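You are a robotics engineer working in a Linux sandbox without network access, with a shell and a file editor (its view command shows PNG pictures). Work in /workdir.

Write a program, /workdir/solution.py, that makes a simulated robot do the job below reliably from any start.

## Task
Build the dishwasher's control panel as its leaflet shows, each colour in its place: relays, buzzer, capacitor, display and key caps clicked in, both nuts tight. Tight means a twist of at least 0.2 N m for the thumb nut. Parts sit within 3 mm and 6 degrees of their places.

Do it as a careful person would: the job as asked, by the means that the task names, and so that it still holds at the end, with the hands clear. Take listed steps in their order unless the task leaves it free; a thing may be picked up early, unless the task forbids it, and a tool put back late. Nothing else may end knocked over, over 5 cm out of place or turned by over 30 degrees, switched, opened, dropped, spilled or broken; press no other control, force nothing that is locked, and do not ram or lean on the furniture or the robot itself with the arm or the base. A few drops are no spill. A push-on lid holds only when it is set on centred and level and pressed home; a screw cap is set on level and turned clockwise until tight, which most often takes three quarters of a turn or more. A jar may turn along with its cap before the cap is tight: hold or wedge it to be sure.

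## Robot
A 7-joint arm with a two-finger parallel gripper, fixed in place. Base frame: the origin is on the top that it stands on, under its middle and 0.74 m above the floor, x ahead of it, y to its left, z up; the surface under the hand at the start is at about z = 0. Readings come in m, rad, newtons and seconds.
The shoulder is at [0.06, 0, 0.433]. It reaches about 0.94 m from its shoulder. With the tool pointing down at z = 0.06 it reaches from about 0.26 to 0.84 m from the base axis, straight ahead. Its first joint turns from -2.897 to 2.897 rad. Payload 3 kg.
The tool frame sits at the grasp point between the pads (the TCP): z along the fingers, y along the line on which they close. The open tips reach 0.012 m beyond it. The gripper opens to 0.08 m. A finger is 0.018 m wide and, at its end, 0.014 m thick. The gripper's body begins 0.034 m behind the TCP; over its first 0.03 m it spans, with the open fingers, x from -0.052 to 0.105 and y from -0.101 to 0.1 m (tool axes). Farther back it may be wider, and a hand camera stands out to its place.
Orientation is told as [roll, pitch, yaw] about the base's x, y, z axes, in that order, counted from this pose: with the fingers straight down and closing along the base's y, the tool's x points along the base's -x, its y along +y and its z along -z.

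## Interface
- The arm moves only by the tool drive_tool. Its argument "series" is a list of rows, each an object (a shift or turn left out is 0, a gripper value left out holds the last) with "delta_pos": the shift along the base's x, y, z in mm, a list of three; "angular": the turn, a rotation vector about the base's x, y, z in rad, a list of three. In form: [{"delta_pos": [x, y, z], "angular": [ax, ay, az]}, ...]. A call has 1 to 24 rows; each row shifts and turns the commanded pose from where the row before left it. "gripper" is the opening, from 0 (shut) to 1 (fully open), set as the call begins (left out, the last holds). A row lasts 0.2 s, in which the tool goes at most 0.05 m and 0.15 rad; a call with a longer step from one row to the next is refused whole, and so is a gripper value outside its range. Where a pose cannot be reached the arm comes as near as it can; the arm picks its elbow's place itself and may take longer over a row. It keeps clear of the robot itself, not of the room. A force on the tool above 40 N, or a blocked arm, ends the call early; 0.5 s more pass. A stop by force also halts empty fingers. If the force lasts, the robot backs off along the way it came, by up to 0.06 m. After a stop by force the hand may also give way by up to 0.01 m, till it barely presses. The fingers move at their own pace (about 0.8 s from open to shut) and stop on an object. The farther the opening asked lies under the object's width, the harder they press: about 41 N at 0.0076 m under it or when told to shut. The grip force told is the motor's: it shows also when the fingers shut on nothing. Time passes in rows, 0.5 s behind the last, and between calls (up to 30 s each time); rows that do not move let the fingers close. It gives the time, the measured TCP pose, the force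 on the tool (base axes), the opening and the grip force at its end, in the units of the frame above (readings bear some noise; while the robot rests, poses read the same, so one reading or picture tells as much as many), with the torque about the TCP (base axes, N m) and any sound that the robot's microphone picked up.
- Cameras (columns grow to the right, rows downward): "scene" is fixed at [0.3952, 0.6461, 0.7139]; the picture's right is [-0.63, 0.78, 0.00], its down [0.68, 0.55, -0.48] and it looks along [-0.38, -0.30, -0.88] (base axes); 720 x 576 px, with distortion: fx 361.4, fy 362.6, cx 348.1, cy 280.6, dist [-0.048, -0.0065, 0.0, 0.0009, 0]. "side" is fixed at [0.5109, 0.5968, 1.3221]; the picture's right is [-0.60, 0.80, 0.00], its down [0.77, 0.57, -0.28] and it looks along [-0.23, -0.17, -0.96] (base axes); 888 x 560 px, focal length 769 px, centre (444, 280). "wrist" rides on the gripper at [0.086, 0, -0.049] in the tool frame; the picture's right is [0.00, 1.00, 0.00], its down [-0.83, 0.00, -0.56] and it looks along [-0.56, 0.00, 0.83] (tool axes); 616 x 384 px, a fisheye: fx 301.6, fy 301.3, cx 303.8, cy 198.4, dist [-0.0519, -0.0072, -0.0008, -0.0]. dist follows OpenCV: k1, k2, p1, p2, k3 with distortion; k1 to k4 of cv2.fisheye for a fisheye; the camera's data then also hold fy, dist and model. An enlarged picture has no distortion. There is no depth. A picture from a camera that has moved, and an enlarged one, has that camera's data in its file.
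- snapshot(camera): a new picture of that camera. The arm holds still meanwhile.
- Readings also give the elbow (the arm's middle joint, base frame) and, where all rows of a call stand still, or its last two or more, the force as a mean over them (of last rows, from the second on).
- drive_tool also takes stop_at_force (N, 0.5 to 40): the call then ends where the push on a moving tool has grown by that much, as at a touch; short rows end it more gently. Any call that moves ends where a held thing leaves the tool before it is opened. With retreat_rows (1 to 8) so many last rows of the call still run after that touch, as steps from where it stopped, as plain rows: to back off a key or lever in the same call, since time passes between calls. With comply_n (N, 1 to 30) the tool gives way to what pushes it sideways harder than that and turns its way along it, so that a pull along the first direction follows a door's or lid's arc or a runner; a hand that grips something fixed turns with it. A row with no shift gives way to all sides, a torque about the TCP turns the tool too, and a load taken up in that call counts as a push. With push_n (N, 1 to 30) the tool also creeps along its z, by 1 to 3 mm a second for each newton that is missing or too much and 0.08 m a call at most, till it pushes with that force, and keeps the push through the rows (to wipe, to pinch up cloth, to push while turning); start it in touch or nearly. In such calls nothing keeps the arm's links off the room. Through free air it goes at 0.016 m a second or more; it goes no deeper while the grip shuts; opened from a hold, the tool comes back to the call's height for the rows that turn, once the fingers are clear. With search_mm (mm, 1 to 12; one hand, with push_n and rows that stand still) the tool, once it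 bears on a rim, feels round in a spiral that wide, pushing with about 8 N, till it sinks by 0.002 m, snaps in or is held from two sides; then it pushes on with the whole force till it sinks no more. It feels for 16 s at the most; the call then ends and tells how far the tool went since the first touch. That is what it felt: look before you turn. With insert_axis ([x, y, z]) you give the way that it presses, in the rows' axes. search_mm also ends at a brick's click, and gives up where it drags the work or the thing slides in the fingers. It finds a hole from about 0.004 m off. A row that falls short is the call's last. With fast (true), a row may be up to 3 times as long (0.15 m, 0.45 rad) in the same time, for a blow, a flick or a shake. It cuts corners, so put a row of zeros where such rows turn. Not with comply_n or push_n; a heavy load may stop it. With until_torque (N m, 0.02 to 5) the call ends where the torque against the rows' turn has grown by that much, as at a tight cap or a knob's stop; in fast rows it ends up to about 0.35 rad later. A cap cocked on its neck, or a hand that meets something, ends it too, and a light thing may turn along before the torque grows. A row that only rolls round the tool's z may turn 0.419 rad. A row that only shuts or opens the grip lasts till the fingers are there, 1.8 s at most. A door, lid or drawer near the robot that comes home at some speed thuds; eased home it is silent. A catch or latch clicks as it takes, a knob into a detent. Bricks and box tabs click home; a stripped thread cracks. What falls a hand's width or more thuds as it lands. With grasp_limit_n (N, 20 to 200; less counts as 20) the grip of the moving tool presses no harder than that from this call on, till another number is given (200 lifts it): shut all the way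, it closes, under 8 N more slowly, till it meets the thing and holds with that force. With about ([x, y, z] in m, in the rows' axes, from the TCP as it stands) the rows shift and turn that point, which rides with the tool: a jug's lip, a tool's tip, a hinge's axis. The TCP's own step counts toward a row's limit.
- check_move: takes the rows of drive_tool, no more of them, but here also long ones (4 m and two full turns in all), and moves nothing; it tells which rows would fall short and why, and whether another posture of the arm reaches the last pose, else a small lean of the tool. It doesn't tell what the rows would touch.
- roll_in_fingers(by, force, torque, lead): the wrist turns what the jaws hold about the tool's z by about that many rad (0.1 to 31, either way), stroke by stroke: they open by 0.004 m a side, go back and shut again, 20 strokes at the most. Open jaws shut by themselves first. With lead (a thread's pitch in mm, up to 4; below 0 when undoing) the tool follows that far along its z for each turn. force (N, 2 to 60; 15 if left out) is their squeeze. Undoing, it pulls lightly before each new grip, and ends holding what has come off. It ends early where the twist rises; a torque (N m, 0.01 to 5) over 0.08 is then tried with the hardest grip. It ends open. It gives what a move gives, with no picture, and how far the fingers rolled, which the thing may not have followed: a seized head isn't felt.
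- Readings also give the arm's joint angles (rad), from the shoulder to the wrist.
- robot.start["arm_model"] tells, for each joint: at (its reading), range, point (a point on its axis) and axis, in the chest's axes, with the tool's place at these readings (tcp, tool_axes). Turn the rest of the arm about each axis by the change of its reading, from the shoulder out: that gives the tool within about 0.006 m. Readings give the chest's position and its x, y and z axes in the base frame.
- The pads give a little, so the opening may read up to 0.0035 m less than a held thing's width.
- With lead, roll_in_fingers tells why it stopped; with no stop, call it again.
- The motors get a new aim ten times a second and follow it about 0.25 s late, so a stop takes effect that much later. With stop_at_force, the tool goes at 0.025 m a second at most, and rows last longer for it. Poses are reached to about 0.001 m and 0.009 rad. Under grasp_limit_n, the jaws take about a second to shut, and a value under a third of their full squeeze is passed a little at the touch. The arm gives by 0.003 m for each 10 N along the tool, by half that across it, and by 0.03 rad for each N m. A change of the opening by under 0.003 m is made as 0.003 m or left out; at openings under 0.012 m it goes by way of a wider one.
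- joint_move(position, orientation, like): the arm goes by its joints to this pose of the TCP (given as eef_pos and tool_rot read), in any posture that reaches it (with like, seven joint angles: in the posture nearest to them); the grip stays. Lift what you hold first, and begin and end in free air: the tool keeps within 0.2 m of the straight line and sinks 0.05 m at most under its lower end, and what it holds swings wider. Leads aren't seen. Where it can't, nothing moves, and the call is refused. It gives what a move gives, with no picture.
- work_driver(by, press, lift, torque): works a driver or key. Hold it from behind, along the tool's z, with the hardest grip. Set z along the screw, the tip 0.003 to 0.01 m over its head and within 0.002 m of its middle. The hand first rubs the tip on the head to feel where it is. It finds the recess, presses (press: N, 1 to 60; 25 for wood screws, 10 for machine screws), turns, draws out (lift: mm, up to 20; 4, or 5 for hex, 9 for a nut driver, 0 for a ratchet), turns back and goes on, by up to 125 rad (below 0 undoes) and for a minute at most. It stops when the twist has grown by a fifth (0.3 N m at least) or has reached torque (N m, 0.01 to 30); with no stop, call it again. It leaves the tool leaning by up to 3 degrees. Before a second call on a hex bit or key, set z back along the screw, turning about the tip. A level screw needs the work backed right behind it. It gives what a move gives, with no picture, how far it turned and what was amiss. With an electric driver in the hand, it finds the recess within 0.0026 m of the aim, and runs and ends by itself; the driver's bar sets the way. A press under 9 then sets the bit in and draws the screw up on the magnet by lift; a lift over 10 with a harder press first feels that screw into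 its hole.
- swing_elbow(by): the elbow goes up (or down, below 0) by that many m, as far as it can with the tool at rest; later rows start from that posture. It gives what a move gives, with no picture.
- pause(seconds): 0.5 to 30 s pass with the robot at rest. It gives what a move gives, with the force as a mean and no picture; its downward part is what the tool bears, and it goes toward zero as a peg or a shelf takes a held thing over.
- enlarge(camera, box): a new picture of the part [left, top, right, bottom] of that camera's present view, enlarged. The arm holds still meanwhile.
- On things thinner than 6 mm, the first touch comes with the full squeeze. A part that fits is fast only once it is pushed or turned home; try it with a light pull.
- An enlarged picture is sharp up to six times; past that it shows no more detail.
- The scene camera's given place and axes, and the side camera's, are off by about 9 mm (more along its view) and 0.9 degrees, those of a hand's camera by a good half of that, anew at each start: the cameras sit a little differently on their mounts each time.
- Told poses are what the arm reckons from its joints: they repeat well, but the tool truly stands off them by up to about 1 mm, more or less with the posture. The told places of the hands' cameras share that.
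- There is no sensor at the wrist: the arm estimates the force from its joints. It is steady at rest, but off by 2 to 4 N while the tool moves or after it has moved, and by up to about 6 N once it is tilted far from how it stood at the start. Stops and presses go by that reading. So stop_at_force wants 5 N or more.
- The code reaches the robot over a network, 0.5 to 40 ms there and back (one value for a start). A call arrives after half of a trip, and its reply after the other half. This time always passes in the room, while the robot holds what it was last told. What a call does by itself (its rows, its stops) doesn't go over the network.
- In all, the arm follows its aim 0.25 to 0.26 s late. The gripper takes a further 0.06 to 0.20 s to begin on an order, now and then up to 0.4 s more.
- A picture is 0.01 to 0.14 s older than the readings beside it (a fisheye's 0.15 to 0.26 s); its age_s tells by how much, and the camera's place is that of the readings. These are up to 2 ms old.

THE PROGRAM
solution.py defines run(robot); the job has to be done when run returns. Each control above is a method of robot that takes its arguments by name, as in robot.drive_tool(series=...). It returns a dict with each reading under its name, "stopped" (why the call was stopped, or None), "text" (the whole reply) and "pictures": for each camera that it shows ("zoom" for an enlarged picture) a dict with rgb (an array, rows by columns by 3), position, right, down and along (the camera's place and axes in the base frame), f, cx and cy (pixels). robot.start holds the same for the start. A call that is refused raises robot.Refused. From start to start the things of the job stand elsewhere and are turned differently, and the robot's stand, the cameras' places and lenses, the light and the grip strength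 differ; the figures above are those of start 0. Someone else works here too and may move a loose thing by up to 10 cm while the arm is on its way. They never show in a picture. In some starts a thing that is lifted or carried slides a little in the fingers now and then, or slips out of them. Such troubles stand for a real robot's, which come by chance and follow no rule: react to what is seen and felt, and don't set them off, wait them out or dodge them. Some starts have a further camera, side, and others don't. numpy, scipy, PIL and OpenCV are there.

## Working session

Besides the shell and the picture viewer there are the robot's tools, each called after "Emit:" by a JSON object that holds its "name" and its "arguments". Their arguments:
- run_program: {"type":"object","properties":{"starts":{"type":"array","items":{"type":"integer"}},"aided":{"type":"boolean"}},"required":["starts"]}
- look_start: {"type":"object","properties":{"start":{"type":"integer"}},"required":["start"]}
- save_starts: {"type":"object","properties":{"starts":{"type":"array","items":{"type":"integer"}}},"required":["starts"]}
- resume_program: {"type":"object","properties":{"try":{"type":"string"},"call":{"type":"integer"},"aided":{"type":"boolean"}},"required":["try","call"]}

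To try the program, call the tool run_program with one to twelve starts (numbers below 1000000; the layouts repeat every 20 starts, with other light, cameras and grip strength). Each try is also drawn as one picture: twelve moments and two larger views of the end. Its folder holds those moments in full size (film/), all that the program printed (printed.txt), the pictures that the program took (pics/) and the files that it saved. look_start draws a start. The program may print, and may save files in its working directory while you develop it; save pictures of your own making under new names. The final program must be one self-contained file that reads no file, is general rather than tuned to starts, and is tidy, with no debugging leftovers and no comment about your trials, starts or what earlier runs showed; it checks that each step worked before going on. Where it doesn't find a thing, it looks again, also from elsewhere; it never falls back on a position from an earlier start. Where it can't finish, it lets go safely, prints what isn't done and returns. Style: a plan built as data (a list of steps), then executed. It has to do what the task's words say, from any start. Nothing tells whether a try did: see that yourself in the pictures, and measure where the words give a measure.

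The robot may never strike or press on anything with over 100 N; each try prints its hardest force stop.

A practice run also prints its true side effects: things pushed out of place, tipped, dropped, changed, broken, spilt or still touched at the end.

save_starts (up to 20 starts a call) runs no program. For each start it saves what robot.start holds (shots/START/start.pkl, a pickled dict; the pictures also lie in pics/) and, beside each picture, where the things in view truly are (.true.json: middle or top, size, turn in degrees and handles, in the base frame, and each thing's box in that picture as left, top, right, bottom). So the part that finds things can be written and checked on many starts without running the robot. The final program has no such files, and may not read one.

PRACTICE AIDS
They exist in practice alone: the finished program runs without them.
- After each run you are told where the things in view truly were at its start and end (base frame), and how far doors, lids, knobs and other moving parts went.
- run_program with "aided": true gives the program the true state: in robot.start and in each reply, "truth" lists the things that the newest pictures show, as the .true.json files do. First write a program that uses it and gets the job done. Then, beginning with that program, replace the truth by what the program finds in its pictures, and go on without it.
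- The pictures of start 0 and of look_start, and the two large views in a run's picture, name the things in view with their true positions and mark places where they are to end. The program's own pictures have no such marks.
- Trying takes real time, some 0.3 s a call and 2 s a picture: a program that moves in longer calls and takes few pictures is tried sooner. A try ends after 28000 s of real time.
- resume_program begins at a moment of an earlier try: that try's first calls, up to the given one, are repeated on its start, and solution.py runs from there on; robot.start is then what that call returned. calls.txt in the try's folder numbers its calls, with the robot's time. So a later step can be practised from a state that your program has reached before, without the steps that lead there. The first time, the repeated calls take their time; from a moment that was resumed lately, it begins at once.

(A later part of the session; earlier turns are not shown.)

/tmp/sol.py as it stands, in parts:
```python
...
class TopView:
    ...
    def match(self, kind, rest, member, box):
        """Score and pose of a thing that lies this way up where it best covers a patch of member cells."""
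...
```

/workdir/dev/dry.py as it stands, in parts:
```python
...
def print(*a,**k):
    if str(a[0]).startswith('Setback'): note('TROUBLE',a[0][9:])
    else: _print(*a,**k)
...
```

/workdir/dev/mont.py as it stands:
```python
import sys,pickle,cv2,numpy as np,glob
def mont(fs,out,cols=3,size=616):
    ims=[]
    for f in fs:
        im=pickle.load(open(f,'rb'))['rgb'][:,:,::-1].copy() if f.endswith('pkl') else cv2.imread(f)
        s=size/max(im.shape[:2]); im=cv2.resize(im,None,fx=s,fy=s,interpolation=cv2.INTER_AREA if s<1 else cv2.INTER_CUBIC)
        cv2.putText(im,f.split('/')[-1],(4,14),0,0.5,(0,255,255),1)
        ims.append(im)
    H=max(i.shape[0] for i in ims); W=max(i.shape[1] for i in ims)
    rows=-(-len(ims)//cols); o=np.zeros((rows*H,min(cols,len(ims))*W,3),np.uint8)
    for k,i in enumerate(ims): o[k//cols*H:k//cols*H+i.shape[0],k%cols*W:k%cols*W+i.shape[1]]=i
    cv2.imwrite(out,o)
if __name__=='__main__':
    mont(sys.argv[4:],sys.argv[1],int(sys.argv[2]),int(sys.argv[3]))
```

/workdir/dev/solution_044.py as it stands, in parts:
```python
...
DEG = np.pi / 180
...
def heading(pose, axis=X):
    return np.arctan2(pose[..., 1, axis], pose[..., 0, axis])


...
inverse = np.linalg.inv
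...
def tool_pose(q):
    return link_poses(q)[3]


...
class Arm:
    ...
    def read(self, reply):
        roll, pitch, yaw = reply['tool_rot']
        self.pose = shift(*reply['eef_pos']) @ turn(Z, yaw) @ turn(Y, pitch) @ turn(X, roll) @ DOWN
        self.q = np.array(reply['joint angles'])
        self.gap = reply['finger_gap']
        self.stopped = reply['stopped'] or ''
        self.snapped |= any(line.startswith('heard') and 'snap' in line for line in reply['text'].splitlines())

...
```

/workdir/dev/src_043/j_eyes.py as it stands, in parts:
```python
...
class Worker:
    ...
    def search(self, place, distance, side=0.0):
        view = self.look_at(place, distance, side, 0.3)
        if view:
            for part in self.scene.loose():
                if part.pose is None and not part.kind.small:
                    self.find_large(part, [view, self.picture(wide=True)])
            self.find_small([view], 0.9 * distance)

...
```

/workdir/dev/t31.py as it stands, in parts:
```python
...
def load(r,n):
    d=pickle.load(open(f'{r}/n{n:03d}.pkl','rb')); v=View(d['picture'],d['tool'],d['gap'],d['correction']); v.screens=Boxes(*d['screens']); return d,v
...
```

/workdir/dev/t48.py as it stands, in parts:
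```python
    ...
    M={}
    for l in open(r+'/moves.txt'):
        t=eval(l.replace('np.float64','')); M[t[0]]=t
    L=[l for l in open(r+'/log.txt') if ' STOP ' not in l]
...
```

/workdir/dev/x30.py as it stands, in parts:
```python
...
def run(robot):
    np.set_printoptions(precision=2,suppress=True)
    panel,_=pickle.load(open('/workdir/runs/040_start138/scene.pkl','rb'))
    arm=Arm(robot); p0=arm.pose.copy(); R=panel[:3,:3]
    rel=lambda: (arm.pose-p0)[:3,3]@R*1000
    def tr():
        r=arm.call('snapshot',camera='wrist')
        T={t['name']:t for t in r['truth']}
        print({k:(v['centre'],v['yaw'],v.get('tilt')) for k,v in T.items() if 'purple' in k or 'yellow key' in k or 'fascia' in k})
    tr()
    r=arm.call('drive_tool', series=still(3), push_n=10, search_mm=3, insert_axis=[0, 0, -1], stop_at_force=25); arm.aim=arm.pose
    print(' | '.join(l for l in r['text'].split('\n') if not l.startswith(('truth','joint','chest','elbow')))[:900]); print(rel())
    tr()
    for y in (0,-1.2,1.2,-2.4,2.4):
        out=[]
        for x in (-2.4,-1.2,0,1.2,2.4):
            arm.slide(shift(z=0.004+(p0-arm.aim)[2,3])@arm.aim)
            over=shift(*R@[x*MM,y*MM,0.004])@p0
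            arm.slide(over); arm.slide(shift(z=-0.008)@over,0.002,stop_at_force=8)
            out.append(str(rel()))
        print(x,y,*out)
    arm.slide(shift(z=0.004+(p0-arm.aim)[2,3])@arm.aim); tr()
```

View /workdir/pics/m.png

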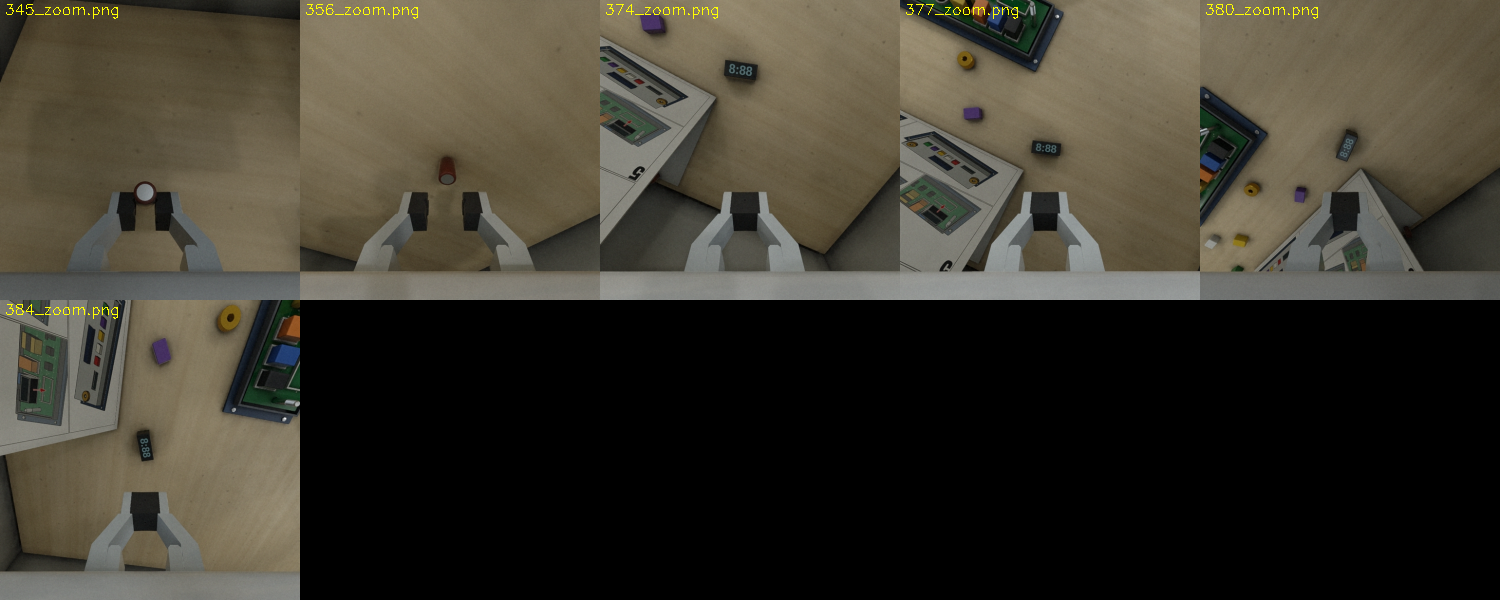

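```bash
cd /workdir; export OMP_NUM_THREADS=1 OPENBLAS_NUM_THREADS=1; python3 dev/mont.py pics/m.png 3 480 runs/040_start137/n006.jpg runs/040_start137/n007.jpg runs/040_start137/n008.jpg runs/040_start137/n013.jpg runs/040_start137/n014.jpg runs/040_start137/n015.jpg; python3 - <<'E'
exec(open('/workdir/dev/solution_044.py').read())
import pickle
np.set_printoptions(precision=1,suppress=True,linewidth=200)
r='runs/040_start137'; panel,_=pickle.load(open(r+'/scene.pkl','rb'))
for l in open(r+'/moves.txt'):
    t=eval(l.replace('np.float64',''))
    if 76<=t[0]<=101 or 177<=t[0]<=207:
        T=inverse(panel)@tool_pose(np.array(t[3])); print(t[0],t[1][:5],T[:3,3]*1000,'yaw %.0f'%(heading(T)/DEG),T[:3,2].round(2)*100,np.round(t[3],2).tolist(),t[5])
E
grep -n "black relay" runs/040_start137/log.txt | sed -E 's/ +/ /g' | cut -c1-140 | tail -12
```

```text
76 drive [-268.   201.4   18.4] yaw -81 [  -0.   -0. -100.] [-0.39, 0.74, 0.03, 2.43, 0.62, -0.03, -0.36] 0.0192
77 drive [-267.4  200.2   52.8] yaw -81 [  -0.   -0. -100.] [-0.33, 0.62, -0.03, 2.49, 0.62, 0.04, -0.33] 0.0192
78 joint [-230.8  203.3   55.7] yaw -103 [  -1.    1. -100.] [-0.42, 0.61, -0.0, 2.5, 0.77, 0.01, -0.19] 0.0192
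79 joint [-195.5  201.    58.6] yaw -123 [  -1.    3. -100.] [-0.47, 0.61, 0.0, 2.5, 0.99, 0.01, -0.1] 0.0192
80 joint [-161.5  191.2   61. ] yaw -144 [  -1.    4. -100.] [-0.54, 0.6, 0.01, 2.5, 1.21, -0.0, -0.0] 0.0192
81 joint [-132.6  176.5   62.5] yaw -165 [  -0.    5. -100.] [-0.61, 0.6, 0.03, 2.5, 1.45, -0.02, 0.06] 0.0192
82 joint [-106.7  158.3   64.8] yaw 174 [   0.    5. -100.] [-0.67, 0.59, 0.03, 2.5, 1.64, -0.03, 0.18] 0.0192
83 joint [-88.  136.3  67. ] yaw 153 [   1.    4. -100.] [-0.72, 0.58, 0.04, 2.52, 1.79, -0.04, 0.34] 0.0192
84 joint [-77.2 113.   68.5] yaw 132 [   1.    3. -100.] [-0.78, 0.57, 0.05, 2.52, 2.03, -0.05, 0.42] 0.0192
85 joint [-71.4  91.4  70.9] yaw 111 [   1.    1. -100.] [-0.88, 0.56, 0.09, 2.52, 2.2, -0.07, 0.56] 0.0192
86 joint [-71.8  72.9  74.1] yaw 90 [  -0.    0. -100.] [-0.95, 0.55, 0.1, 2.53, 2.42, -0.08, 0.64] 0.0192
87 joint [-84.1  45.8  69.9] yaw 90 [  -0.   -1. -100.] [-0.83, 0.55, 0.02, 2.6, 2.47, -0.01, 0.64] 0.0192
88 joint [-93.5  21.1  69.3] yaw 90 [  -0.    0. -100.] [-0.73, 0.53, -0.06, 2.66, 2.6, 0.06, 0.55] 0.0192
92 drive [-93.7  20.6  73.7] yaw 90 [  -0.   -7. -100.] [-0.84, 0.54, 0.07, 2.63, 2.47, -0.06, 0.67] 0.0192
93 drive [-93.5  21.5  45.2] yaw 90 [   0.   -7. -100.] [-0.75, 0.64, -0.02, 2.58, 2.5, 0.02, 0.66] 0.0192
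94 drive [-93.5  21.5  45.2] yaw 90 [   0.   -7. -100.] [-0.75, 0.64, -0.02, 2.58, 2.5, 0.02, 0.66] 0.0252
95 drive [-93.9  20.6  73.7] yaw 90 [   0.   -7. -100.] [-0.83, 0.54, 0.06, 2.63, 2.46, -0.05, 0.68] 0.0252
96 drive [-93.9  20.6  73.7] yaw 90 [   0.   -7. -100.] [-0.83, 0.54, 0.06, 2.63, 2.46, -0.05, 0.68] 0.0
97 joint [-94.2  20.9  83.9] yaw 30 [   0.    0. -100.] [-0.76, 0.48, -0.03, 2.68, 2.58, 0.02, 1.61] 0.0
99 drive [-94.1  21.   59.7] yaw 30 [   0.    0. -100.] [-0.7, 0.57, -0.08, 2.64, 2.61, 0.08, 1.59] 0.0
100 drive [-94.1  22.1  57.7] yaw 30 [   0.   -1. -100.] [-0.7, 0.58, -0.08, 2.63, 2.6, 0.07, 1.6] 0.0
101 drive [-93.9  20.1  84.1] yaw 30 [  -0.    0. -100.] [-0.76, 0.47, -0.03, 2.69, 2.58, 0.03, 1.62] 0.0
177 drive [-452.6   19.6   52.9] yaw 0 [   0.   -0. -100.] [0.2, 0.59, 0.05, 2.63, 0.36, -0.08, -0.91] 0.0192
178 joint [-428.4   50.6   54.1] yaw -18 [   0.    0. -100.] [0.12, 0.59, 0.05, 2.62, 0.46, -0.07, -0.78] 0.0192
179 joint [-399.8   77.9   57.1] yaw -36 [   0.    1. -100.] [0.03, 0.58, 0.06, 2.62, 0.56, -0.08, -0.65] 0.0192
180 joint [-368.7  100.5   58.3] yaw -53 [   1.    2. -100.] [-0.05, 0.58, 0.06, 2.62, 0.66, -0.08, -0.52] 0.0192
181 joint [-336.   117.3   60.3] yaw -72 [   2.    2. -100.] [-0.12, 0.58, 0.06, 2.62, 0.78, -0.08, -0.38] 0.0192
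182 joint [-301.1  130.5   61.7] yaw -90 [   2.    2. -100.] [-0.2, 0.58, 0.08, 2.6, 1.0, -0.08, -0.36] 0.0192
183 joint [-268.4  138.2   63.5] yaw -108 [   2.    2. -100.] [-0.26, 0.57, 0.06, 2.6, 1.12, -0.07, -0.22] 0.0192
184 joint [-235.7  140.5   64.9] yaw -126 [   3.    2. -100.] [-0.36, 0.57, 0.09, 2.59, 1.24, -0.09, -0.12] 0.0192
185 joint [-205.2  139.    66.2] yaw -144 [   3.    2. -100.] [-0.4, 0.57, 0.07, 2.58, 1.43, -0.08, -0.05] 0.0192
186 joint [-176.3  135.3   68. ] yaw -162 [   3.    2. -100.] [-0.45, 0.57, 0.05, 2.57, 1.55, -0.06, 0.07] 0.0192
187 joint [-150.9  125.5   68.6] yaw -180 [   3.    1. -100.] [-0.52, 0.56, 0.05, 2.57, 1.69, -0.06, 0.18] 0.0192
188 joint [-128.5  116.6   70.4] yaw 162 [   3.    1. -100.] [-0.6, 0.56, 0.06, 2.56, 1.84, -0.06, 0.28] 0.0192
189 joint [-110.6  105.8   71.3] yaw 144 [   2.    0. -100.] [-0.67, 0.55, 0.06, 2.57, 1.92, -0.05, 0.44] 0.0192
190 joint [-94.6  93.9  71.8] yaw 126 [   2.    0. -100.] [-0.75, 0.55, 0.07, 2.56, 2.07, -0.06, 0.53] 0.0192
191 joint [-82.2  82.1  72.9] yaw 108 [   1.   -0. -100.] [-0.84, 0.55, 0.09, 2.55, 2.21, -0.07, 0.62] 0.0192
192 joint [-71.3  71.   73.5] yaw 90 [  -0.   -1. -100.] [-0.94, 0.55, 0.11, 2.54, 2.32, -0.08, 0.77] 0.0192
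193 joint [-84.8  45.   69.8] yaw 90 [  -0.   -0. -100.] [-0.79, 0.54, -0.0, 2.6, 2.46, 0.0, 0.67] 0.0192
194 joint [-93.5  20.5  68.8] yaw 90 [  -0.   -0. -100.] [-0.68, 0.53, -0.08, 2.67, 2.53, 0.07, 0.64] 0.0192
198 drive [-94.1  22.7  69.5] yaw 90 [  0. -14. -99.] [-0.96, 0.6, 0.18, 2.58, 2.4, -0.16, 0.73] 0.0192
199 drive [-94.   22.8  41.4] yaw 90 [  0. -14. -99.] [-0.85, 0.68, 0.09, 2.54, 2.4, -0.08, 0.74] 0.0192
200 drive [-94.   22.8  41.4] yaw 90 [  0. -14. -99.] [-0.85, 0.68, 0.09, 2.54, 2.4, -0.08, 0.74] 0.0252
201 drive [-93.8  23.1  69.8] yaw 90 [  0. -14. -99.] [-0.96, 0.59, 0.18, 2.58, 2.39, -0.15, 0.74] 0.0252
202 drive [-93.8  24.2  69.7] yaw 90 [  0. -14. -99.] [-0.96, 0.59, 0.18, 2.58, 2.39, -0.15, 0.74] 0.0
203 joint [-94.   21.5  83.8] yaw 30 [  -0.   -0. -100.] [-0.77, 0.48, -0.02, 2.68, 2.57, 0.01, 1.61] 0.0
205 drive [-93.5  21.   59.3] yaw 30 [   0.   -0. -100.] [-0.71, 0.57, -0.07, 2.64, 2.6, 0.08, 1.6] 0.0
206 drive [-93.6  21.3  58.3] yaw 30 [   0.   -1. -100.] [-0.71, 0.58, -0.07, 2.64, 2.6, 0.07, 1.6] 0.0
207 drive [-93.5  20.3  83.3] yaw 30 [   0.    0. -100.] [-0.74, 0.48, -0.04, 2.68, 2.58, 0.03, 1.61] 0.0
72:c252 #17 refit black relay 0.9316 [-3.1 -7.6 0. ]mm [0. 0. 0.3]deg
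73:c258 #18 refit black relay 0.9514 [ 0.1 -0. 0.1]mm [ 0. 0. -0.]deg
74:c262 grip black relay 0.02 0.02 [-0.1 -0.3 0.2]mm [0.2 0.1 0. ]deg
78:c274 #19 in hand black relay 0.8109 [ 0.1 -0.6 0.7]mm [ 0. -0. -0.]deg
79:c275 set down black relay [-0.1 0.1 -0. ]mm [0.3 0. 0. ]deg 32
80:c284 #20 sight black relay 0.9609 [441.6 62.5 10.5] [-0. -0. 1.]
81:c284 #21 refit black relay 0.9609 [ 2.1 -7.9 0. ]mm [ 0. 0. -0.]deg
82:c290 #22 refit black relay 0.9558 [-0.2 -0.1 0. ]mm [ 0. -0. 0.1]deg
83:c294 grip black relay 0.0192 0.02 [-0.2 0.2 0.6]mm [ 0.2 0.2 -0. ]deg
87:c316 #23 in hand black relay 0.4564 [-0. -0.2 -0.1]mm [0. 0. 0.]deg
89:c318 lower black relay 0.003 [ 0.1 -0.1 2.2]mm [-0.1 0. 0.2]deg [1.1 2.3 0.4]
93:c326 clicked black relay True 
```

View /workdir/pics/m.png

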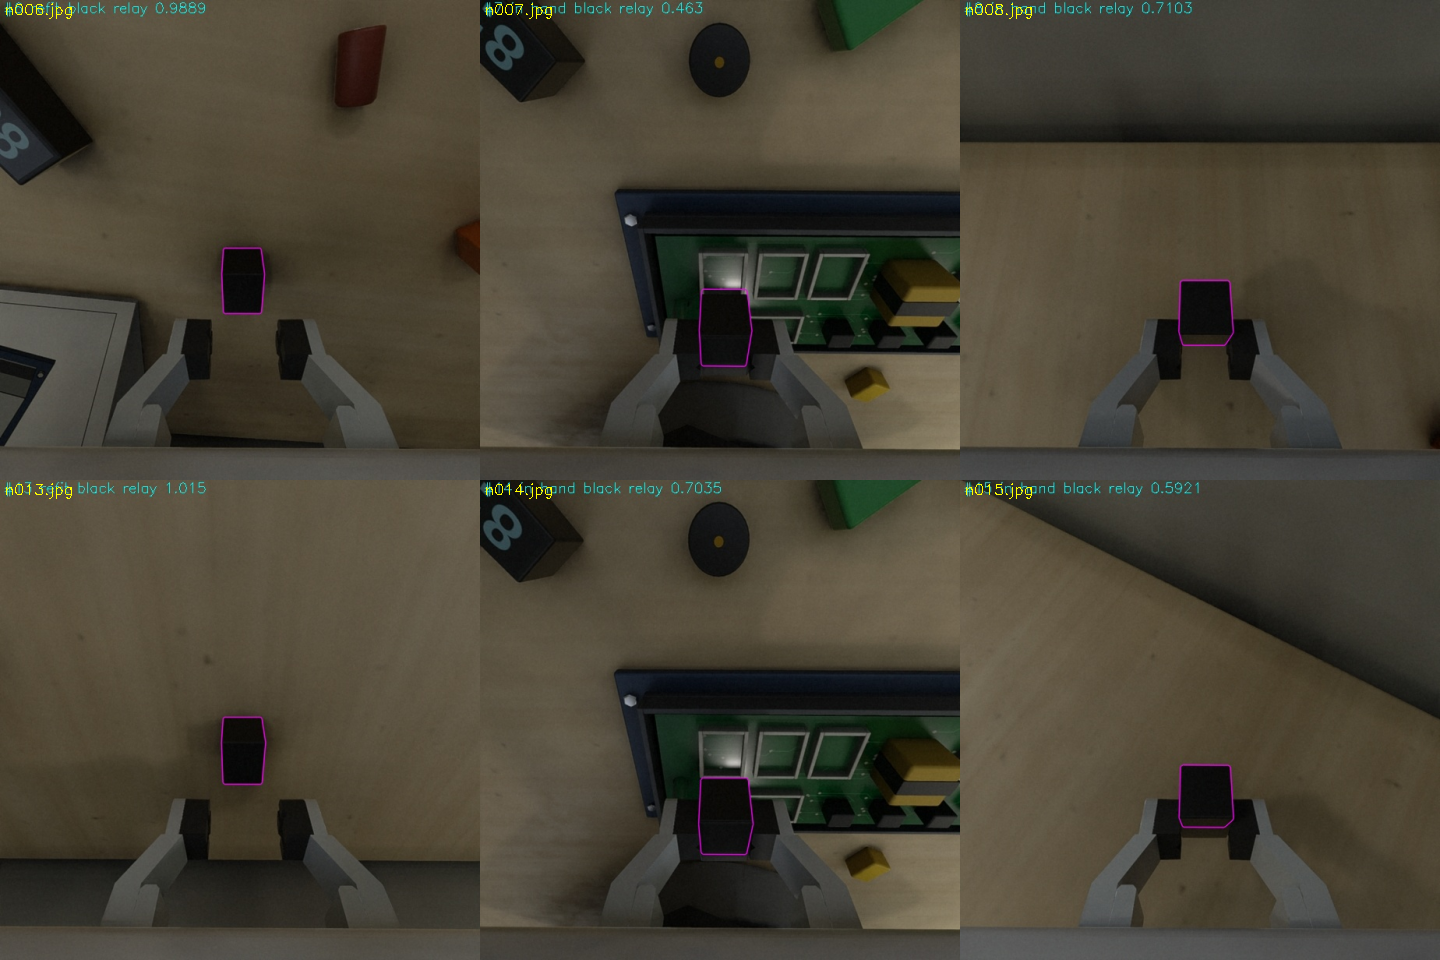

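```bash
cd /workdir; python3 - <<'E'
import glob,re,numpy as np
tot={}
for r in sorted(glob.glob('runs/03[89]_start*')+glob.glob('runs/04[03]_start*')):
    L=[l for l in open(r+'/log.txt') if 'REFUSED' not in l and ' STOP ' not in l and ' drift ' not in l]
    for i,l in enumerate(L):
        m=re.match(r'c\d+ #(\d+) in hand (.*?) ([\d.]+) \[([^\]]*)\]mm \[([^\]]*)\]deg',l)
        if not m or 'board' in m.group(2) or 'fascia' in m.group(2): continue
        sh=np.array(m.group(4).split(),float); ro=np.array(m.group(5).split(),float)
        g=[re.search(r'grasp [\d.]+ ([\d.e-]+) \[([^\]]*)\]mm',x) for x in L[i-3:i]]
        ms=[float(x.group(1)) for x in g]; win=int(np.argmax([.45,ms[0],ms[1]-.1,ms[2]-.2]))
        seat=' lower ' in L[i+1]
        k=(m.group(2) if 'cap' not in m.group(2)[-3:] else 'cap',seat); tot.setdefault(k,[0]*4)[win]+=1
        if win>=2 and seat:
            nxt=next((x for x in L[i+1:] if 'clicked' in x or 'TROUBLE' in x or ' nut ' in x and 'lower' not in x),'')
            feel=' feel ' in L[i+2]
            print(r[5:8],r[14:],m.group(1),m.group(2),np.round(ms,2),sh,ro[1],'feel' if feel else '',nxt.split(None,1)[1].strip()[:40])
print(tot)
E
```

```text
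038 102 24 black relay [0.56 0.89 0.94] [-1.4  0.1 -0.6] 0.0  clicked black relay True
038 102 28 orange relay [0.79 0.95 0.96] [ 1.  -0.7  1.9] 0.0  clicked orange relay True
038 102 37 capacitor [0.64 0.78 0.56] [ 1.5  0.4 -0.5] 0.0  clicked capacitor True
038 102 71 white key cap [0.45 0.81 0.81] [ 1.8 -0.5 -0.9] -0.0  clicked white key cap True
038 102 75 yellow key cap [0.54 0.99 0.99] [-2.3  0.1 -0.2] -0.0 feel TROUBLE Setback: the yellow key cap does
038 102 88 yellow key cap [0.81 0.96 0.97] [-1.  -0.2 -0.7] -0.0  clicked yellow key cap True
038 104 5 black relay [0.56 0.81 0.82] [1.4 0.3 0.4] 0.0  clicked black relay True
038 104 13 buzzer [0.48 0.72 0.75] [-1.9 -0.5 -0.2] 0.0  clicked buzzer True
038 104 27 capacitor [0.62 0.83 0.85] [ 1.7 -0.1 -0.6] -0.0  clicked capacitor True
038 104 37 left nut [0.7  0.82 0.84] [-1.6  1.1  0.5] -0.0 feel #38 seated left nut 0.7923 [0.8 0.2 0.1]
038 104 46 red key cap [0.88 0.98 0.98] [-0.7 -0.5 -0.2] -0.0  clicked red key cap False
038 104 67 yellow key cap [0.79 0.97 0.98] [-1.  -0.4  0.2] -0.0  clicked yellow key cap True
038 104 72 purple key cap [0.74 0.95 0.97] [-1.1 -0.3 -0.5] -0.0  clicked purple key cap True
038 104 82 green key cap [0.8  0.99 0.98] [ 1.   1.1 -1. ] -0.0  clicked green key cap True
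038 107 11 orange relay [0.6  0.96 0.97] [ 1.6  0.5 -0.8] -0.0  clicked orange relay True
038 107 29 capacitor [0.81 0.94 0.89] [ 0.7  0.7 -0.7] 0.0  clicked capacitor True
038 107 31 display [0.75 0.9  0.93] [-0.9  0.3  0.7] 0.0  clicked display True
038 107 47 red key cap [0.72 0.88 0.87] [ 0.2  0.6 -1.5] -0.0  clicked red key cap False
038 108 7 blue relay [0.82 0.94 0.94] [-0.9 -0.1 -0.4] 0.0  clicked blue relay True
038 108 11 orange relay [0.67 0.92 0.92] [-1.6 -1.2  0. ] -0.0  clicked orange relay True
038 108 20 capacitor [0.6  0.88 0.88] [2.  0.  0.1] 0.0 feel clicked capacitor True
038 108 22 display [0.53 0.63 0.61] [ 1.1 -0.4  0.2] 0.0 feel clicked display True
038 108 70 white key cap [0.51 0.68 0.72] [ 1.2 -0.4 -0.6] 0.0 feel clicked white key cap True
038 121 16 buzzer [0.32 0.67 0.69] [-2.4  0.4  0.5] 0.0  clicked buzzer True
038 121 22 capacitor [0.21 0.77 0.96] [ 3.8  0.1 -2.1] 6.1  clicked capacitor True
038 121 27 display [0.58 0.75 0.7 ] [-1.2 -0.1  0.5] 0.0 feel clicked display True
038 121 40 red key cap [0.72 0.98 0.98] [-1.2 -0.  -0.6] -0.0 feel TROUBLE Setback: the arm finds no way. 1
038 123 5 black relay [0.48 0.86 0.86] [-1.7  0.5  0.2] -0.0 feel clicked black relay True
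038 123 15 blue relay [0.71 0.85 0.9 ] [-1.2 -0.1  0.4] 0.0 feel clicked blue relay False
038 123 24 buzzer [0.36 0.87 0.88] [-1.7  1.1 -0.1] 0.0  clicked buzzer True
038 123 29 capacitor [0.51 0.75 0.76] [ 1.5  0.8 -1.1] 0.0  clicked capacitor True
038 123 46 red key cap [0.85 0.98 0.98] [-0.6  0.4 -0.7] -0.0  clicked red key cap True
038 128 5 black relay [0.69 0.85 0.86] [-1.   0.  -0.6] -0.0 feel clicked black relay True
038 128 7 blue relay [0.81 0.99 0.98] [-1.   0.7  0. ] -0.0  clicked blue relay True
038 128 29 display [0.24 0.86 0.88] [-1.9 -0.2 -0.5] 0.0  clicked display True
038 128 45 red key cap [0.84 0.99 0.99] [-0.9 -0.1 -0.9] -0.0 feel clicked red key cap False
038 128 58 red key cap [0.76 0.99 0.99] [-1.1 -0.1 -0.5] -0.0  clicked red key cap True
038 128 63 white key cap [0.37 0.73 0.75] [ 3.5  0.4 -3. ] 0.0  clicked white key cap False
038 128 91 green key cap [0.86 0.96 0.92] [-0.8  0.7 -0.6] -0.0  clicked green key cap True
038 131 9 orange relay [0.86 0.97 0.97] [0.9 0.7 0.1] 0.0  clicked orange relay True
038 131 11 buzzer [0.62 0.95 0.93] [-1.7 -0.3  0.4] 0.0  clicked buzzer True
038 131 16 capacitor [0.41 0.93 0.96] [ 3.1  0.5 -2.1] 0.0  clicked capacitor True
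038 131 48 white key cap [0.36 0.6  0.6 ] [ 2.9  0.3 -2.4] 0.0  clicked white key cap True
038 131 59 yellow key cap [0.76 0.87 0.89] [ 0.3  0.1 -1.6] 0.0  clicked yellow key cap True
038 133 14 buzzer [0.46 0.87 0.91] [-2.8  0.3  0.5] 0.0  clicked buzzer True
038 133 18 capacitor [0.43 0.74 0.77] [ 2.8  0.3 -1.8] 0.0  clicked capacitor True
038 133 45 white key cap [0.46 0.73 0.69] [ 1.4  0.2 -1.8] 0.0 feel clicked white key cap False
038 133 53 white key cap [0.42 0.67 0.65] [ 2.7  0.1 -1.8] 0.0  clicked white key cap True
038 133 67 green key cap [0.75 0.95 0.96] [ 1.2 -0.4 -0.7] -0.0 feel clicked green key cap False
038 133 73 green key cap [0.78 0.97 0.96] [-1.   0.6 -0.2] -0.0  clicked green key cap True
038 134 7 blue relay [0.58 0.93 0.93] [ 1.7 -0.4 -0. ] -0.0  clicked blue relay True
038 134 15 capacitor [0.67 0.92 0.95] [ 1.7 -0.1 -0.9] 0.0  clicked capacitor True
038 134 36 red key cap [0.62 0.96 0.97] [-1.3 -0.2 -1.1] -0.0  clicked red key cap True
038 134 49 yellow key cap [0.78 0.96 0.97] [-0.9 -0.5 -1. ] -0.0  clicked yellow key cap True
038 137 5 black relay [0.18 0.77 0.79] [-2.1 -0.1  0. ] 0.0 feel clicked black relay True
038 137 9 orange relay [0.86 0.98 0.98] [0.7 0.3 1.5] -0.0 feel clicked orange relay True
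038 137 11 buzzer [0.56 0.72 0.72] [-1.3  0.3  0.7] 0.0  clicked buzzer True
038 137 17 capacitor [0.56 0.77 0.77] [ 1.8  0.2 -0.4] 0.0  clicked capacitor True
038 137 19 display [0.39 0.69 0.75] [-1.2 -0.2 -0.3] 0.0  clicked display True
038 137 38 white key cap [0.68 0.79 0.82] [-0.9  0.2  0.1] -0.0  clicked white key cap True
038 137 59 purple key cap [0.47 0.9  0.92] [0.  0.3 2.1] -0.0 feel clicked purple key cap False
038 137 65 purple key cap [0.6  0.79 0.81] [-0.3  0.1 -0.7] -0.0  clicked purple key cap True
038 137 74 green key cap [0.74 0.96 0.97] [-1.1  0.4  0.1] -0.0 feel clicked green key cap False
038 138 7 blue relay [0.71 0.93 0.94] [-1.4  0.3  0.4] 0.0  clicked blue relay True
038 138 15 buzzer [0.48 0.84 0.86] [-1.9  0.3  0.4] 0.0  clicked buzzer True
038 138 22 capacitor [0.45 0.95 0.96] [ 2.3 -0.2 -1.9] 0.0  clicked capacitor True
038 138 24 display [0.47 0.58 0.6 ] [-1.4  0.   2. ] 0.0  clicked display True
038 138 75 green key cap [0.85 0.99 0.99] [ 0.9  0.4 -0.7] -0.0  clicked green key cap True
039 102 9 blue relay [0.73 0.96 0.98] [ 1.2 -1.2 -0.4] 0.0  clicked blue relay True
039 102 11 orange relay [0.81 0.97 0.97] [-1.1 -0.6  1.4] 0.0  clicked orange relay True
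039 102 20 capacitor [0.48 0.85 0.9 ] [ 2.6 -0.9 -1.6] 0.0  clicked capacitor True
039 102 30 right nut [0.54 0.81 0.84] [-1.7 -0.3  2.9] 0.0  #31 seated right nut 0.6198 [-0.2 -0.8  
039 102 37 red key cap [0.58 0.99 0.99] [ 1.9  0.1 -1.2] -0.0 feel clicked red key cap False
039 102 44 red key cap [0.74 0.85 0.83] [-0.3 -0.5 -1.6] -0.0  clicked red key cap True
039 102 48 white key cap [0.78 0.89 0.94] [-0.6 -0.3 -0.6] -0.0 feel clicked white key cap False
039 102 58 yellow key cap [0.68 0.91 0.94] [ 1.5 -1.  -0.9] -0.0 feel TROUBLE Setback: the yellow key cap does
039 102 61 yellow key cap [0.87 0.99 0.99] [-0.8 -0.1 -0.8] -0.0  clicked yellow key cap False
039 102 79 purple key cap [0.79 0.99 0.99] [-1.  -0.5 -0.8] -0.0  clicked purple key cap False
039 102 87 purple key cap [0.8  0.98 0.98] [-1.  -0.7 -1.2] -0.0 feel TROUBLE Setback: the purple key cap does
039 102 102 purple key cap [0.85 0.99 0.99] [-0.9 -0.4 -0.7] -0.0  clicked purple key cap False
039 102 107 purple key cap [0.56 0.99 0.99] [-1.2 -0.4 -1.2] -0.0  clicked purple key cap True
039 102 121 green key cap [0.79 0.99 1.  ] [-1.1 -0.6 -0.6] -0.0  clicked green key cap True
039 107 19 display [0.76 0.89 0.9 ] [-0.6  0.5  0.4] 0.0  clicked display True
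039 107 24 left nut [0.67 0.79 0.9 ] [-0.6  0.8  1.3] -5.0 feel #25 seated left nut 0.5889 [ 0.2  0.1 -0
039 107 57 right nut [0.37 0.45 0.73] [-1.1  0.2  1.4] -8.1  #58 seated right nut 0.6174 [-0.1 -0.2 -
039 107 63 red key cap [0.85 0.99 0.98] [-0.8  0.4 -0.3] -0.0  clicked red key cap False
039 107 77 yellow key cap [0.75 0.97 0.96] [-1.1  0.7  0.1] -0.0  clicked yellow key cap False
039 107 105 green key cap [0.75 0.99 0.99] [-0.9  0.1 -0.8] -0.0  clicked green key cap False
039 121 5 black relay [0.45 0.76 0.91] [-2.1 -0.2  0.1] -1.3  clicked black relay True
039 121 11 orange relay [0.76 0.95 0.95] [-1.2  0.6 -0.5] -0.0  clicked orange relay True
039 121 15 buzzer [0.46 0.75 0.78] [-2.3  0.3  1. ] 0.0  clicked buzzer True
039 121 21 capacitor [0.15 0.73 0.66] [0.6 0.7 2.2] 0.0  clicked capacitor True
039 121 25 display [0.24 0.7  0.64] [-2.  -0.2 -0.1] 0.0  clicked display True
039 121 30 left nut [0.67 0.79 0.84] [ 1.8 -0.5 -0.9] -0.0 feel #31 seated left nut 0.699 [ 0.8 -0.2  0.
039 121 42 red key cap [0.62 0.99 0.99] [-1.5 -0.3 -0.3] -0.0 feel clicked red key cap False
039 121 48 red key cap [0.63 0.98 0.99] [-1.4 -0.1 -0.6] -0.0 feel clicked red key cap True
039 121 55 white key cap [0.46 0.72 0.76] [ 2.7 -0.3 -2. ] 0.0 feel clicked white key cap False
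039 121 64 white key cap [0.58 0.73 0.73] [ 1.3 -0.1 -1.4] 0.0 feel clicked white key cap True
039 121 69 yellow key cap [0.75 0.78 0.95] [-1.1 -0.3  2.8] -12.6 feel clicked yellow key cap False
039 121 80 yellow key cap [0.63 0.95 0.96] [-1.5 -0.1 -0.1] -0.0 feel clicked yellow key cap True
039 121 99 green key cap [0.73 0.94 0.94] [-1.   0.8 -0.3] -0.0 feel clicked green key cap True
039 123 5 black relay [0.49 0.85 0.86] [-1.5  0.6 -0.1] -0.0 feel clicked black relay True
039 123 11 buzzer [0.59 0.76 0.81] [-1.2  0.2  0.2] -0.0  clicked buzzer True
039 123 26 right nut [0.64 0.77 0.92] [0.3 1.  0.2] -4.4  #27 seated right nut 0.6376 [ 0.1  0.2 -
039 123 39 white key cap [0.53 0.75 0.76] [ 2.   0.5 -1.4] 0.0 feel clicked white key cap False
039 123 63 white key cap [0.45 0.75 0.76] [ 2.6  0.2 -2.2] 0.0 feel clicked white key cap False
039 123 72 white key cap [0.68 0.82 0.81] [ 0.9  0.5 -1. ] 0.0  clicked white key cap True
039 123 91 purple key cap [0.83 0.96 0.97] [ 1.1  0.1 -0.6] 0.0 feel TROUBLE Setback: the purple key cap does
039 123 102 purple key cap [0.8  0.91 0.89] [-0.7  1.5 -0.3] -0.0 feel TROUBLE Setback: the purple key cap does
039 123 105 purple key cap [0.57 0.93 0.94] [-1.2  1.4  2.4] -0.0 feel TROUBLE Setback: the purple key cap does
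039 123 119 purple key cap [0.72 0.87 0.88] [-0.8  1.3 -0.5] -0.0  clicked purple key cap True
039 123 130 green key cap [0.83 0.96 0.97] [-0.7  1.3 -0.1] -0.0  clicked green key cap True
039 140 48 white key cap [0.39 0.62 0.62] [-0.8  0.6 -0.5] -0.0  clicked white key cap True
039 145 5 black relay [0.66 0.76 0.78] [-0.7 -0.6  0.4] 0.0  clicked black relay True
039 145 51 white key cap [0.53 0.85 0.85] [ 1.6  0.  -1.3] -0.0 feel clicked white key cap False
039 145 56 white key cap [0.76 0.88 0.9 ] [ 0.6  0.1 -0.7] 0.0  clicked white key cap True
039 145 60 yellow key cap [0.66 0.89 0.83] [-1.1 -1.2 -0.4] -0.0  clicked yellow key cap True
039 145 67 purple key cap [0.62 0.97 0.97] [-1.5 -1.3  0.1] -0.0  clicked purple key cap True
039 145 75 green key cap [0.8  0.92 0.93] [ 1.1 -1.3 -0.2] -0.0 feel clicked green key cap False
039 146 5 black relay [0.74 0.89 0.89] [ 1.1 -0.  -0.2] -0.0  clicked black relay True
039 146 9 blue relay [0.85 0.96 0.97] [-0.8  0.1 -0.1] 0.0 feel clicked blue relay True
039 146 17 capacitor [0.38 0.87 0.98] [ 4.2 -0.3 -0.6] 3.5  clicked capacitor True
039 146 19 display [0.66 0.77 0.78] [ 0.8 -0.8 -0.6] -0.0  clicked display True
039 146 61 purple key cap [0.83 0.97 0.98] [-0.9  0.2  0.3] -0.0  clicked purple key cap False
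039 146 67 purple key cap [0.84 0.97 0.98] [-0.7 -0.1 -0. ] -0.0  clicked purple key cap True
039 146 79 green key cap [0.83 0.99 0.99] [-1.  -0.  -0.2] -0.0  clicked green key cap False
039 146 91 green key cap [0.4  0.97 0.97] [ 0.5 -0.4  2.4] -0.0  clicked green key cap True
039 149 16 capacitor [0.49 0.84 0.84] [ 3.4 -0.6 -1.2] 0.0  clicked capacitor True
039 149 71 purple key cap [0.84 0.98 0.98] [ 1.1 -0.9 -0.7] -0.0 feel TROUBLE Setback: the purple key cap does
039 149 80 purple key cap [0.78 0.89 0.94] [-0.9  0.2 -0.7] -0.0 feel TROUBLE Setback: the purple key cap does
039 149 83 purple key cap [0.75 0.98 0.97] [ 1.4 -1.  -0.2] -0.0  clicked purple key cap True
039 150 13 buzzer [0.5  0.91 0.89] [-2.   0.9  0.8] 0.0  clicked buzzer True
039 150 18 capacitor [0.53 0.87 0.91] [ 2.   0.4 -1.6] 0.0  clicked capacitor True
039 150 40 red key cap [0.73 0.96 0.92] [-1.1  1.1 -0.3] -0.0  clicked red key cap True
039 150 51 yellow key cap [0.7  0.95 0.96] [-1.2 -0.4 -0.1] -0.0  clicked yellow key cap True
039 152 7 blue relay [0.73 0.92 0.94] [ 1.3  0.8 -0.4] -0.0  clicked blue relay True
039 152 11 buzzer [0.45 0.73 0.76] [-1.4  0.9 -0.1] -0.0  clicked buzzer True
039 152 18 capacitor [0.63 0.88 0.91] [ 1.8 -0.1 -0.8] 0.0  clicked capacitor True
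039 152 20 display [0.67 0.81 0.82] [-1.   0.4  0. ] 0.0  clicked display True
039 152 46 yellow key cap [0.55 0.91 0.96] [-1.5  0.8 -0.3] -0.0  clicked yellow key cap True
039 152 53 purple key cap [0.81 0.92 0.94] [-0.6  0.7 -0.6] -0.0  clicked purple key cap False
039 155 7 blue relay [0.81 0.96 0.87] [ 0.8 -0.5  0.2] -0.0  clicked blue relay True
039 155 13 buzzer [0.68 0.83 0.83] [-1.   0.2  0.5] 0.0  clicked buzzer True
039 155 19 capacitor [0.44 0.92 0.95] [ 2.1 -0.6 -1.4] 0.0  clicked capacitor True
039 155 21 display [0.61 0.8  0.71] [-1.1 -0.5 -0.3] 0.0  clicked display True
039 155 50 yellow key cap [0.73 0.89 0.92] [ 1.1 -0.8 -1.4] -0.0  clicked yellow key cap True
039 155 56 purple key cap [0.75 0.91 0.92] [ 1.1 -0.5 -1.5] -0.0 feel clicked purple key cap False
039 155 64 purple key cap [0.8  0.94 0.96] [ 1.  -0.5 -1. ] -0.0  clicked purple key cap True
039 155 76 green key cap [0.76 0.94 0.97] [ 1.  -0.6 -1.8] -0.0  clicked green key cap True
039 159 9 orange relay [0.83 0.96 0.96] [-0.9 -0.6  0.2] 0.0  clicked orange relay True
039 159 12 buzzer [0.63 0.95 0.96] [-1.5 -0.3  0.2] 0.0  clicked buzzer True
039 159 27 capacitor [0.58 0.86 0.96] [ 1.4  0.1 -2.3] 0.0  clicked capacitor True
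039 159 49 red key cap [0.81 0.98 0.98] [-0.9 -1.  -0.4] -0.0  clicked red key cap True
039 159 57 white key cap [0.53 0.66 0.62] [ 1.5 -0.9 -1.4] 0.0 feel clicked white key cap False
039 159 64 white key cap [0.56 0.67 0.59] [ 1.9 -1.1 -2.8] -0.0 feel clicked white key cap False
039 159 93 yellow key cap [0.56 0.93 0.94] [-1.9  0.2  2.5] -0.0 feel clicked yellow key cap True
040 102 9 blue relay [0.69 0.97 0.98] [ 1.3 -0.3  0.2] 0.0  clicked blue relay True
040 102 11 orange relay [0.73 0.98 0.98] [-1.4  0.1 -0.5] 0.0  clicked orange relay True
040 102 13 buzzer [0.48 0.76 0.78] [-1.5  0.5 -1.1] 0.0 feel clicked buzzer True
040 102 20 capacitor [0.56 0.87 0.63] [1.9 0.3 0.4] 0.0  clicked capacitor True
040 102 22 display [0.38 0.95 0.97] [-0.7 -0.8  2.9] 0.0  clicked display True
040 102 42 red key cap [0.85 0.98 0.97] [ 0.9 -0.4 -0.2] -0.0  clicked red key cap True
040 102 47 white key cap [0.4  0.64 0.63] [ 3.2 -0.4 -1.2] 0.0 feel clicked white key cap False
040 102 53 white key cap [0.39 0.79 0.8 ] [ 2.4 -0.1 -1.3] 0.0  clicked white key cap True
040 102 72 yellow key cap [0.8  0.99 0.99] [-1.   0.3 -0.9] -0.0  clicked yellow key cap True
040 102 77 purple key cap [0.77 0.99 0.99] [-1.3  0.4 -0.7] -0.0  clicked purple key cap False
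040 123 13 buzzer [0.48 0.75 0.86] [-2.2  1.1  0.8] -4.7  clicked buzzer True
040 123 20 display [0.58 0.76 0.63] [-1.4  0.2  0.6] 0.0  clicked display True
040 123 72 yellow key cap [0.76 0.87 0.88] [-1.  -0.2 -0.2] 0.0  clicked yellow key cap True
040 123 76 purple key cap [0.73 0.83 0.8 ] [ 1.1  0.1 -0.7] 0.0  clicked purple key cap False
040 128 7 blue relay [0.82 0.98 0.98] [ 0.9 -0.6  0.1] -0.0  clicked blue relay True
040 128 20 capacitor [0.62 0.72 0.78] [ 1.2 -0.4 -0.6] 0.0  clicked capacitor True
040 128 22 display [0.44 0.85 0.91] [-1.2 -0.  -0.3] 0.0  clicked display True
040 128 41 red key cap [0.85 0.99 0.98] [-0.7 -0.3 -0.9] -0.0  clicked red key cap True
040 128 46 white key cap [0.66 0.8  0.82] [ 1.2  0.1 -1.5] 0.0  clicked white key cap False
040 134 7 blue relay [0.65 0.83 0.9 ] [1.5 0.2 1.2] -0.0  clicked blue relay True
040 134 9 orange relay [0.7  0.94 0.97] [ 1.3 -0.6 -0.5] 0.0  clicked orange relay True
040 134 47 yellow key cap [0.83 0.94 0.95] [-0.9 -0.6 -0.3] -0.0 feel clicked yellow key cap False
040 134 56 yellow key cap [0.6  0.94 0.95] [-1.3 -1.  -1.1] -0.0 feel clicked yellow key cap False
040 134 65 yellow key cap [0.85 0.96 0.96] [-0.6 -0.4 -0.4] -0.0 feel clicked yellow key cap False
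040 134 72 yellow key cap [0.84 0.97 0.97] [-0.9 -0.7 -0.3] -0.0  clicked yellow key cap True
040 134 78 purple key cap [0.86 0.98 0.99] [-0.9 -0.7 -0.1] 0.0 feel clicked purple key cap False
040 134 101 green key cap [0.72 0.93 0.97] [ 1.2 -1.  -1.2] -0.0 feel clicked green key cap False
040 134 110 green key cap [0.83 0.97 0.99] [-1.  -1.  -0.8] 0.0 feel clicked green key cap False
040 134 121 green key cap [0.76 0.97 0.98] [-1.  -0.7 -1.2] 0.0  clicked green key cap True
040 137 7 black relay [0.3  0.52 0.66] [-2.8  0.   5.9] 4.1  clicked black relay False
040 137 14 black relay [0.38 0.55 0.9 ] [-2.9  0.   2.4] 8.2  clicked black relay False
040 137 29 buzzer [0.5  0.71 0.73] [-1.3  0.2  1.4] 0.0  clicked buzzer True
040 137 34 capacitor [0.75 0.87 0.85] [ 1.2  0.2 -1. ] 0.0  clicked capacitor True
040 137 36 display [0.42 0.76 0.75] [-1.2 -0.1 -0.4] 0.0  clicked display True
040 137 70 yellow key cap [0.61 0.97 0.97] [-1.6  0.   0.5] -0.0  clicked yellow key cap True
040 137 99 green key cap [0.78 0.97 0.98] [-1.1  0.4  0.2] -0.0  clicked green key cap True
040 138 7 blue relay [0.81 0.95 0.95] [-1.   0.3  0.4] 0.0  clicked blue relay True
040 138 56 white key cap [0.43 0.56 0.68] [ 3.4  0.8 -2.3] 6.3  clicked white key cap True
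040 138 75 purple key cap [0.81 0.96 0.97] [ 1.1  0.2 -0.7] -0.0 feel TROUBLE Setback: the purple key cap does
040 138 81 purple key cap [0.77 0.96 0.96] [ 1.2 -0.1 -0.7] -0.0 feel TROUBLE Setback: the purple key cap does
043 121 5 black relay [0.63 0.76 0.81] [-0.8 -0.6 -0.8] -0.0  clicked black relay True
043 121 26 capacitor [0.58 0.85 0.83] [ 1.1 -0.2  0.4] 0.0  clicked capacitor True
043 121 34 display [0.58 0.74 0.67] [-1.  -0.2  0.7] 0.0  clicked display True
043 121 44 right nut [0.67 0.75 0.96] [-2.  -0.4  3.7] -5.6  #45 seated right nut 0.7114 [ 0.5 -0.1  
043 121 50 red key cap [0.72 0.98 0.98] [-1.1 -0.5 -0.6] -0.0  clicked red key cap False
043 121 59 white key cap [0.39 0.77 0.78] [ 2.8 -0.5 -2.4] 0.0  clicked white key cap True
043 121 76 purple key cap [0.39 0.96 0.96] [ 0.2 -0.2  2.6] -0.0  clicked purple key cap True
043 121 80 green key cap [0.39 0.91 0.93] [-0.3 -0.4  5.1] -0.0  clicked green key cap True
043 138 8 blue relay [0.88 0.99 0.99] [ 0.9  0.  -0.1] -0.0  clicked blue relay True
043 138 22 capacitor [0.48 0.92 0.98] [ 4.5 -0.  -1.9] 0.0  clicked capacitor True
043 138 49 white key cap [0.42 0.55 0.68] [ 2.7  0.5 -2.4] 4.9 feel clicked white key cap False
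043 138 57 white key cap [0.46 0.75 0.75] [ 1.7  0.8 -1.2] -0.0  clicked white key cap True
043 138 72 purple key cap [0.86 0.98 0.99] [-1.4  0.2  0.4] 0.0 feel clicked purple key cap False
043 138 82 green key cap [0.81 0.98 0.98] [ 1.   0.1 -1. ] -0.0  clicked green key cap True
043 145 16 buzzer [0.69 0.92 0.89] [-1.3  0.3 -0.4] 0.0  clicked buzzer True
043 145 41 left nut [0.69 0.8  0.83] [-1.7 -0.  -0.1] -0.0 feel #42 seated left nut 0.7778 [-0.1 -0.2  0
043 145 55 red key cap [0.75 0.96 0.94] [-1.1 -1.1  0.1] -0.0  clicked red key cap True
043 145 60 white key cap [0.64 0.84 0.84] [ 0.9  0.1 -1.1] 0.0 feel clicked white key cap False
043 145 66 white key cap [0.57 0.82 0.82] [ 1.6 -0.8 -0.5] 0.0  clicked white key cap True
043 145 70 yellow key cap [0.76 0.92 0.93] [-1.  -0.8  0.4] -0.0  clicked yellow key cap True
043 145 79 green key cap [0.68 0.99 0.99] [-1.4  0.3 -0.3] -0.0  clicked green key cap False
043 149 17 capacitor [0.58 0.9  0.91] [ 2.3 -0.2 -0.4] -0.0  clicked capacitor True
043 149 44 red key cap [0.79 0.98 0.99] [ 1.2 -0.  -0.7] -0.0  clicked red key cap True
043 149 49 white key cap [0.63 0.81 0.85] [-1.   1.  -0.4] -0.0 feel clicked white key cap False
043 149 60 yellow key cap [0.8  0.97 0.98] [ 1.2 -0.4  0.1] -0.0 feel clicked yellow key cap False
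043 149 77 purple key cap [0.82 0.97 0.98] [ 1.2 -0.6 -0.4] -0.0 feel clicked purple key cap True
043 161 11 buzzer [0.64 0.83 0.8 ] [-1.1 -0.7  0.1] 0.0  clicked buzzer True
043 161 15 capacitor [0.31 0.75 0.87] [ 3.7 -0.2 -0.6] 1.7 feel clicked capacitor True
043 161 44 white key cap [0.42 0.62 0.58] [ 3.6 -0.8 -1.9] 0.0  clicked white key cap True
043 162 5 black relay [0.55 0.81 0.82] [-1.4 -1.2  0.3] 0.0 feel clicked black relay True
043 162 11 orange relay [0.71 0.96 0.98] [ 1.5 -0.2 -0.7] 0.0  clicked orange relay True
043 162 37 red key cap [0.59 0.94 0.97] [ 2.2  0.2 -0.9] -0.0 feel clicked red key cap False
043 162 42 red key cap [0.55 0.94 0.94] [ 2.2  0.4 -1.1] -0.0  clicked red key cap True
043 162 53 white key cap [0.63 0.76 0.78] [ 1.2  0.2 -0.5] -0.0  clicked white key cap True
043 162 64 yellow key cap [0.58 0.94 0.97] [-1.6 -0.8 -0.1] -0.0  clicked yellow key cap True
043 162 91 green key cap [0.55 0.96 0.96] [ 2.7  0.  -0.9] -0.0 feel clicked green key cap True
043 168 53 white key cap [0.53 0.77 0.46] [ 1.8  1.3 -1.5] 0.0  clicked white key cap True
{('black relay', False): [0, 4, 0, 1], ('black relay', True): [0, 27, 10, 3], ('blue relay', True): [0, 25, 14, 0], ('orange relay', True): [0, 27, 11, 0], ('buzzer', True): [2, 18, 17, 1], ('capacitor', False): [2, 25, 23, 18], ('capacitor', True): [0, 12, 23, 3], ('display', True): [2, 20, 16, 0], ('left nut', True): [0, 34, 3, 1], ('right nut', True): [1, 34, 1, 3], ('cap', False): [3, 239, 291, 9], ('cap', True): [4, 205, 124, 3], ('blue relay', False): [0, 1, 1, 1], ('left nut', False): [0, 7, 0, 0], ('orange relay', False): [0, 5, 2, 0], ('display', False): [0, 4, 0, 0], ('right nut', False): [0, 0, 3, 0]}
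```

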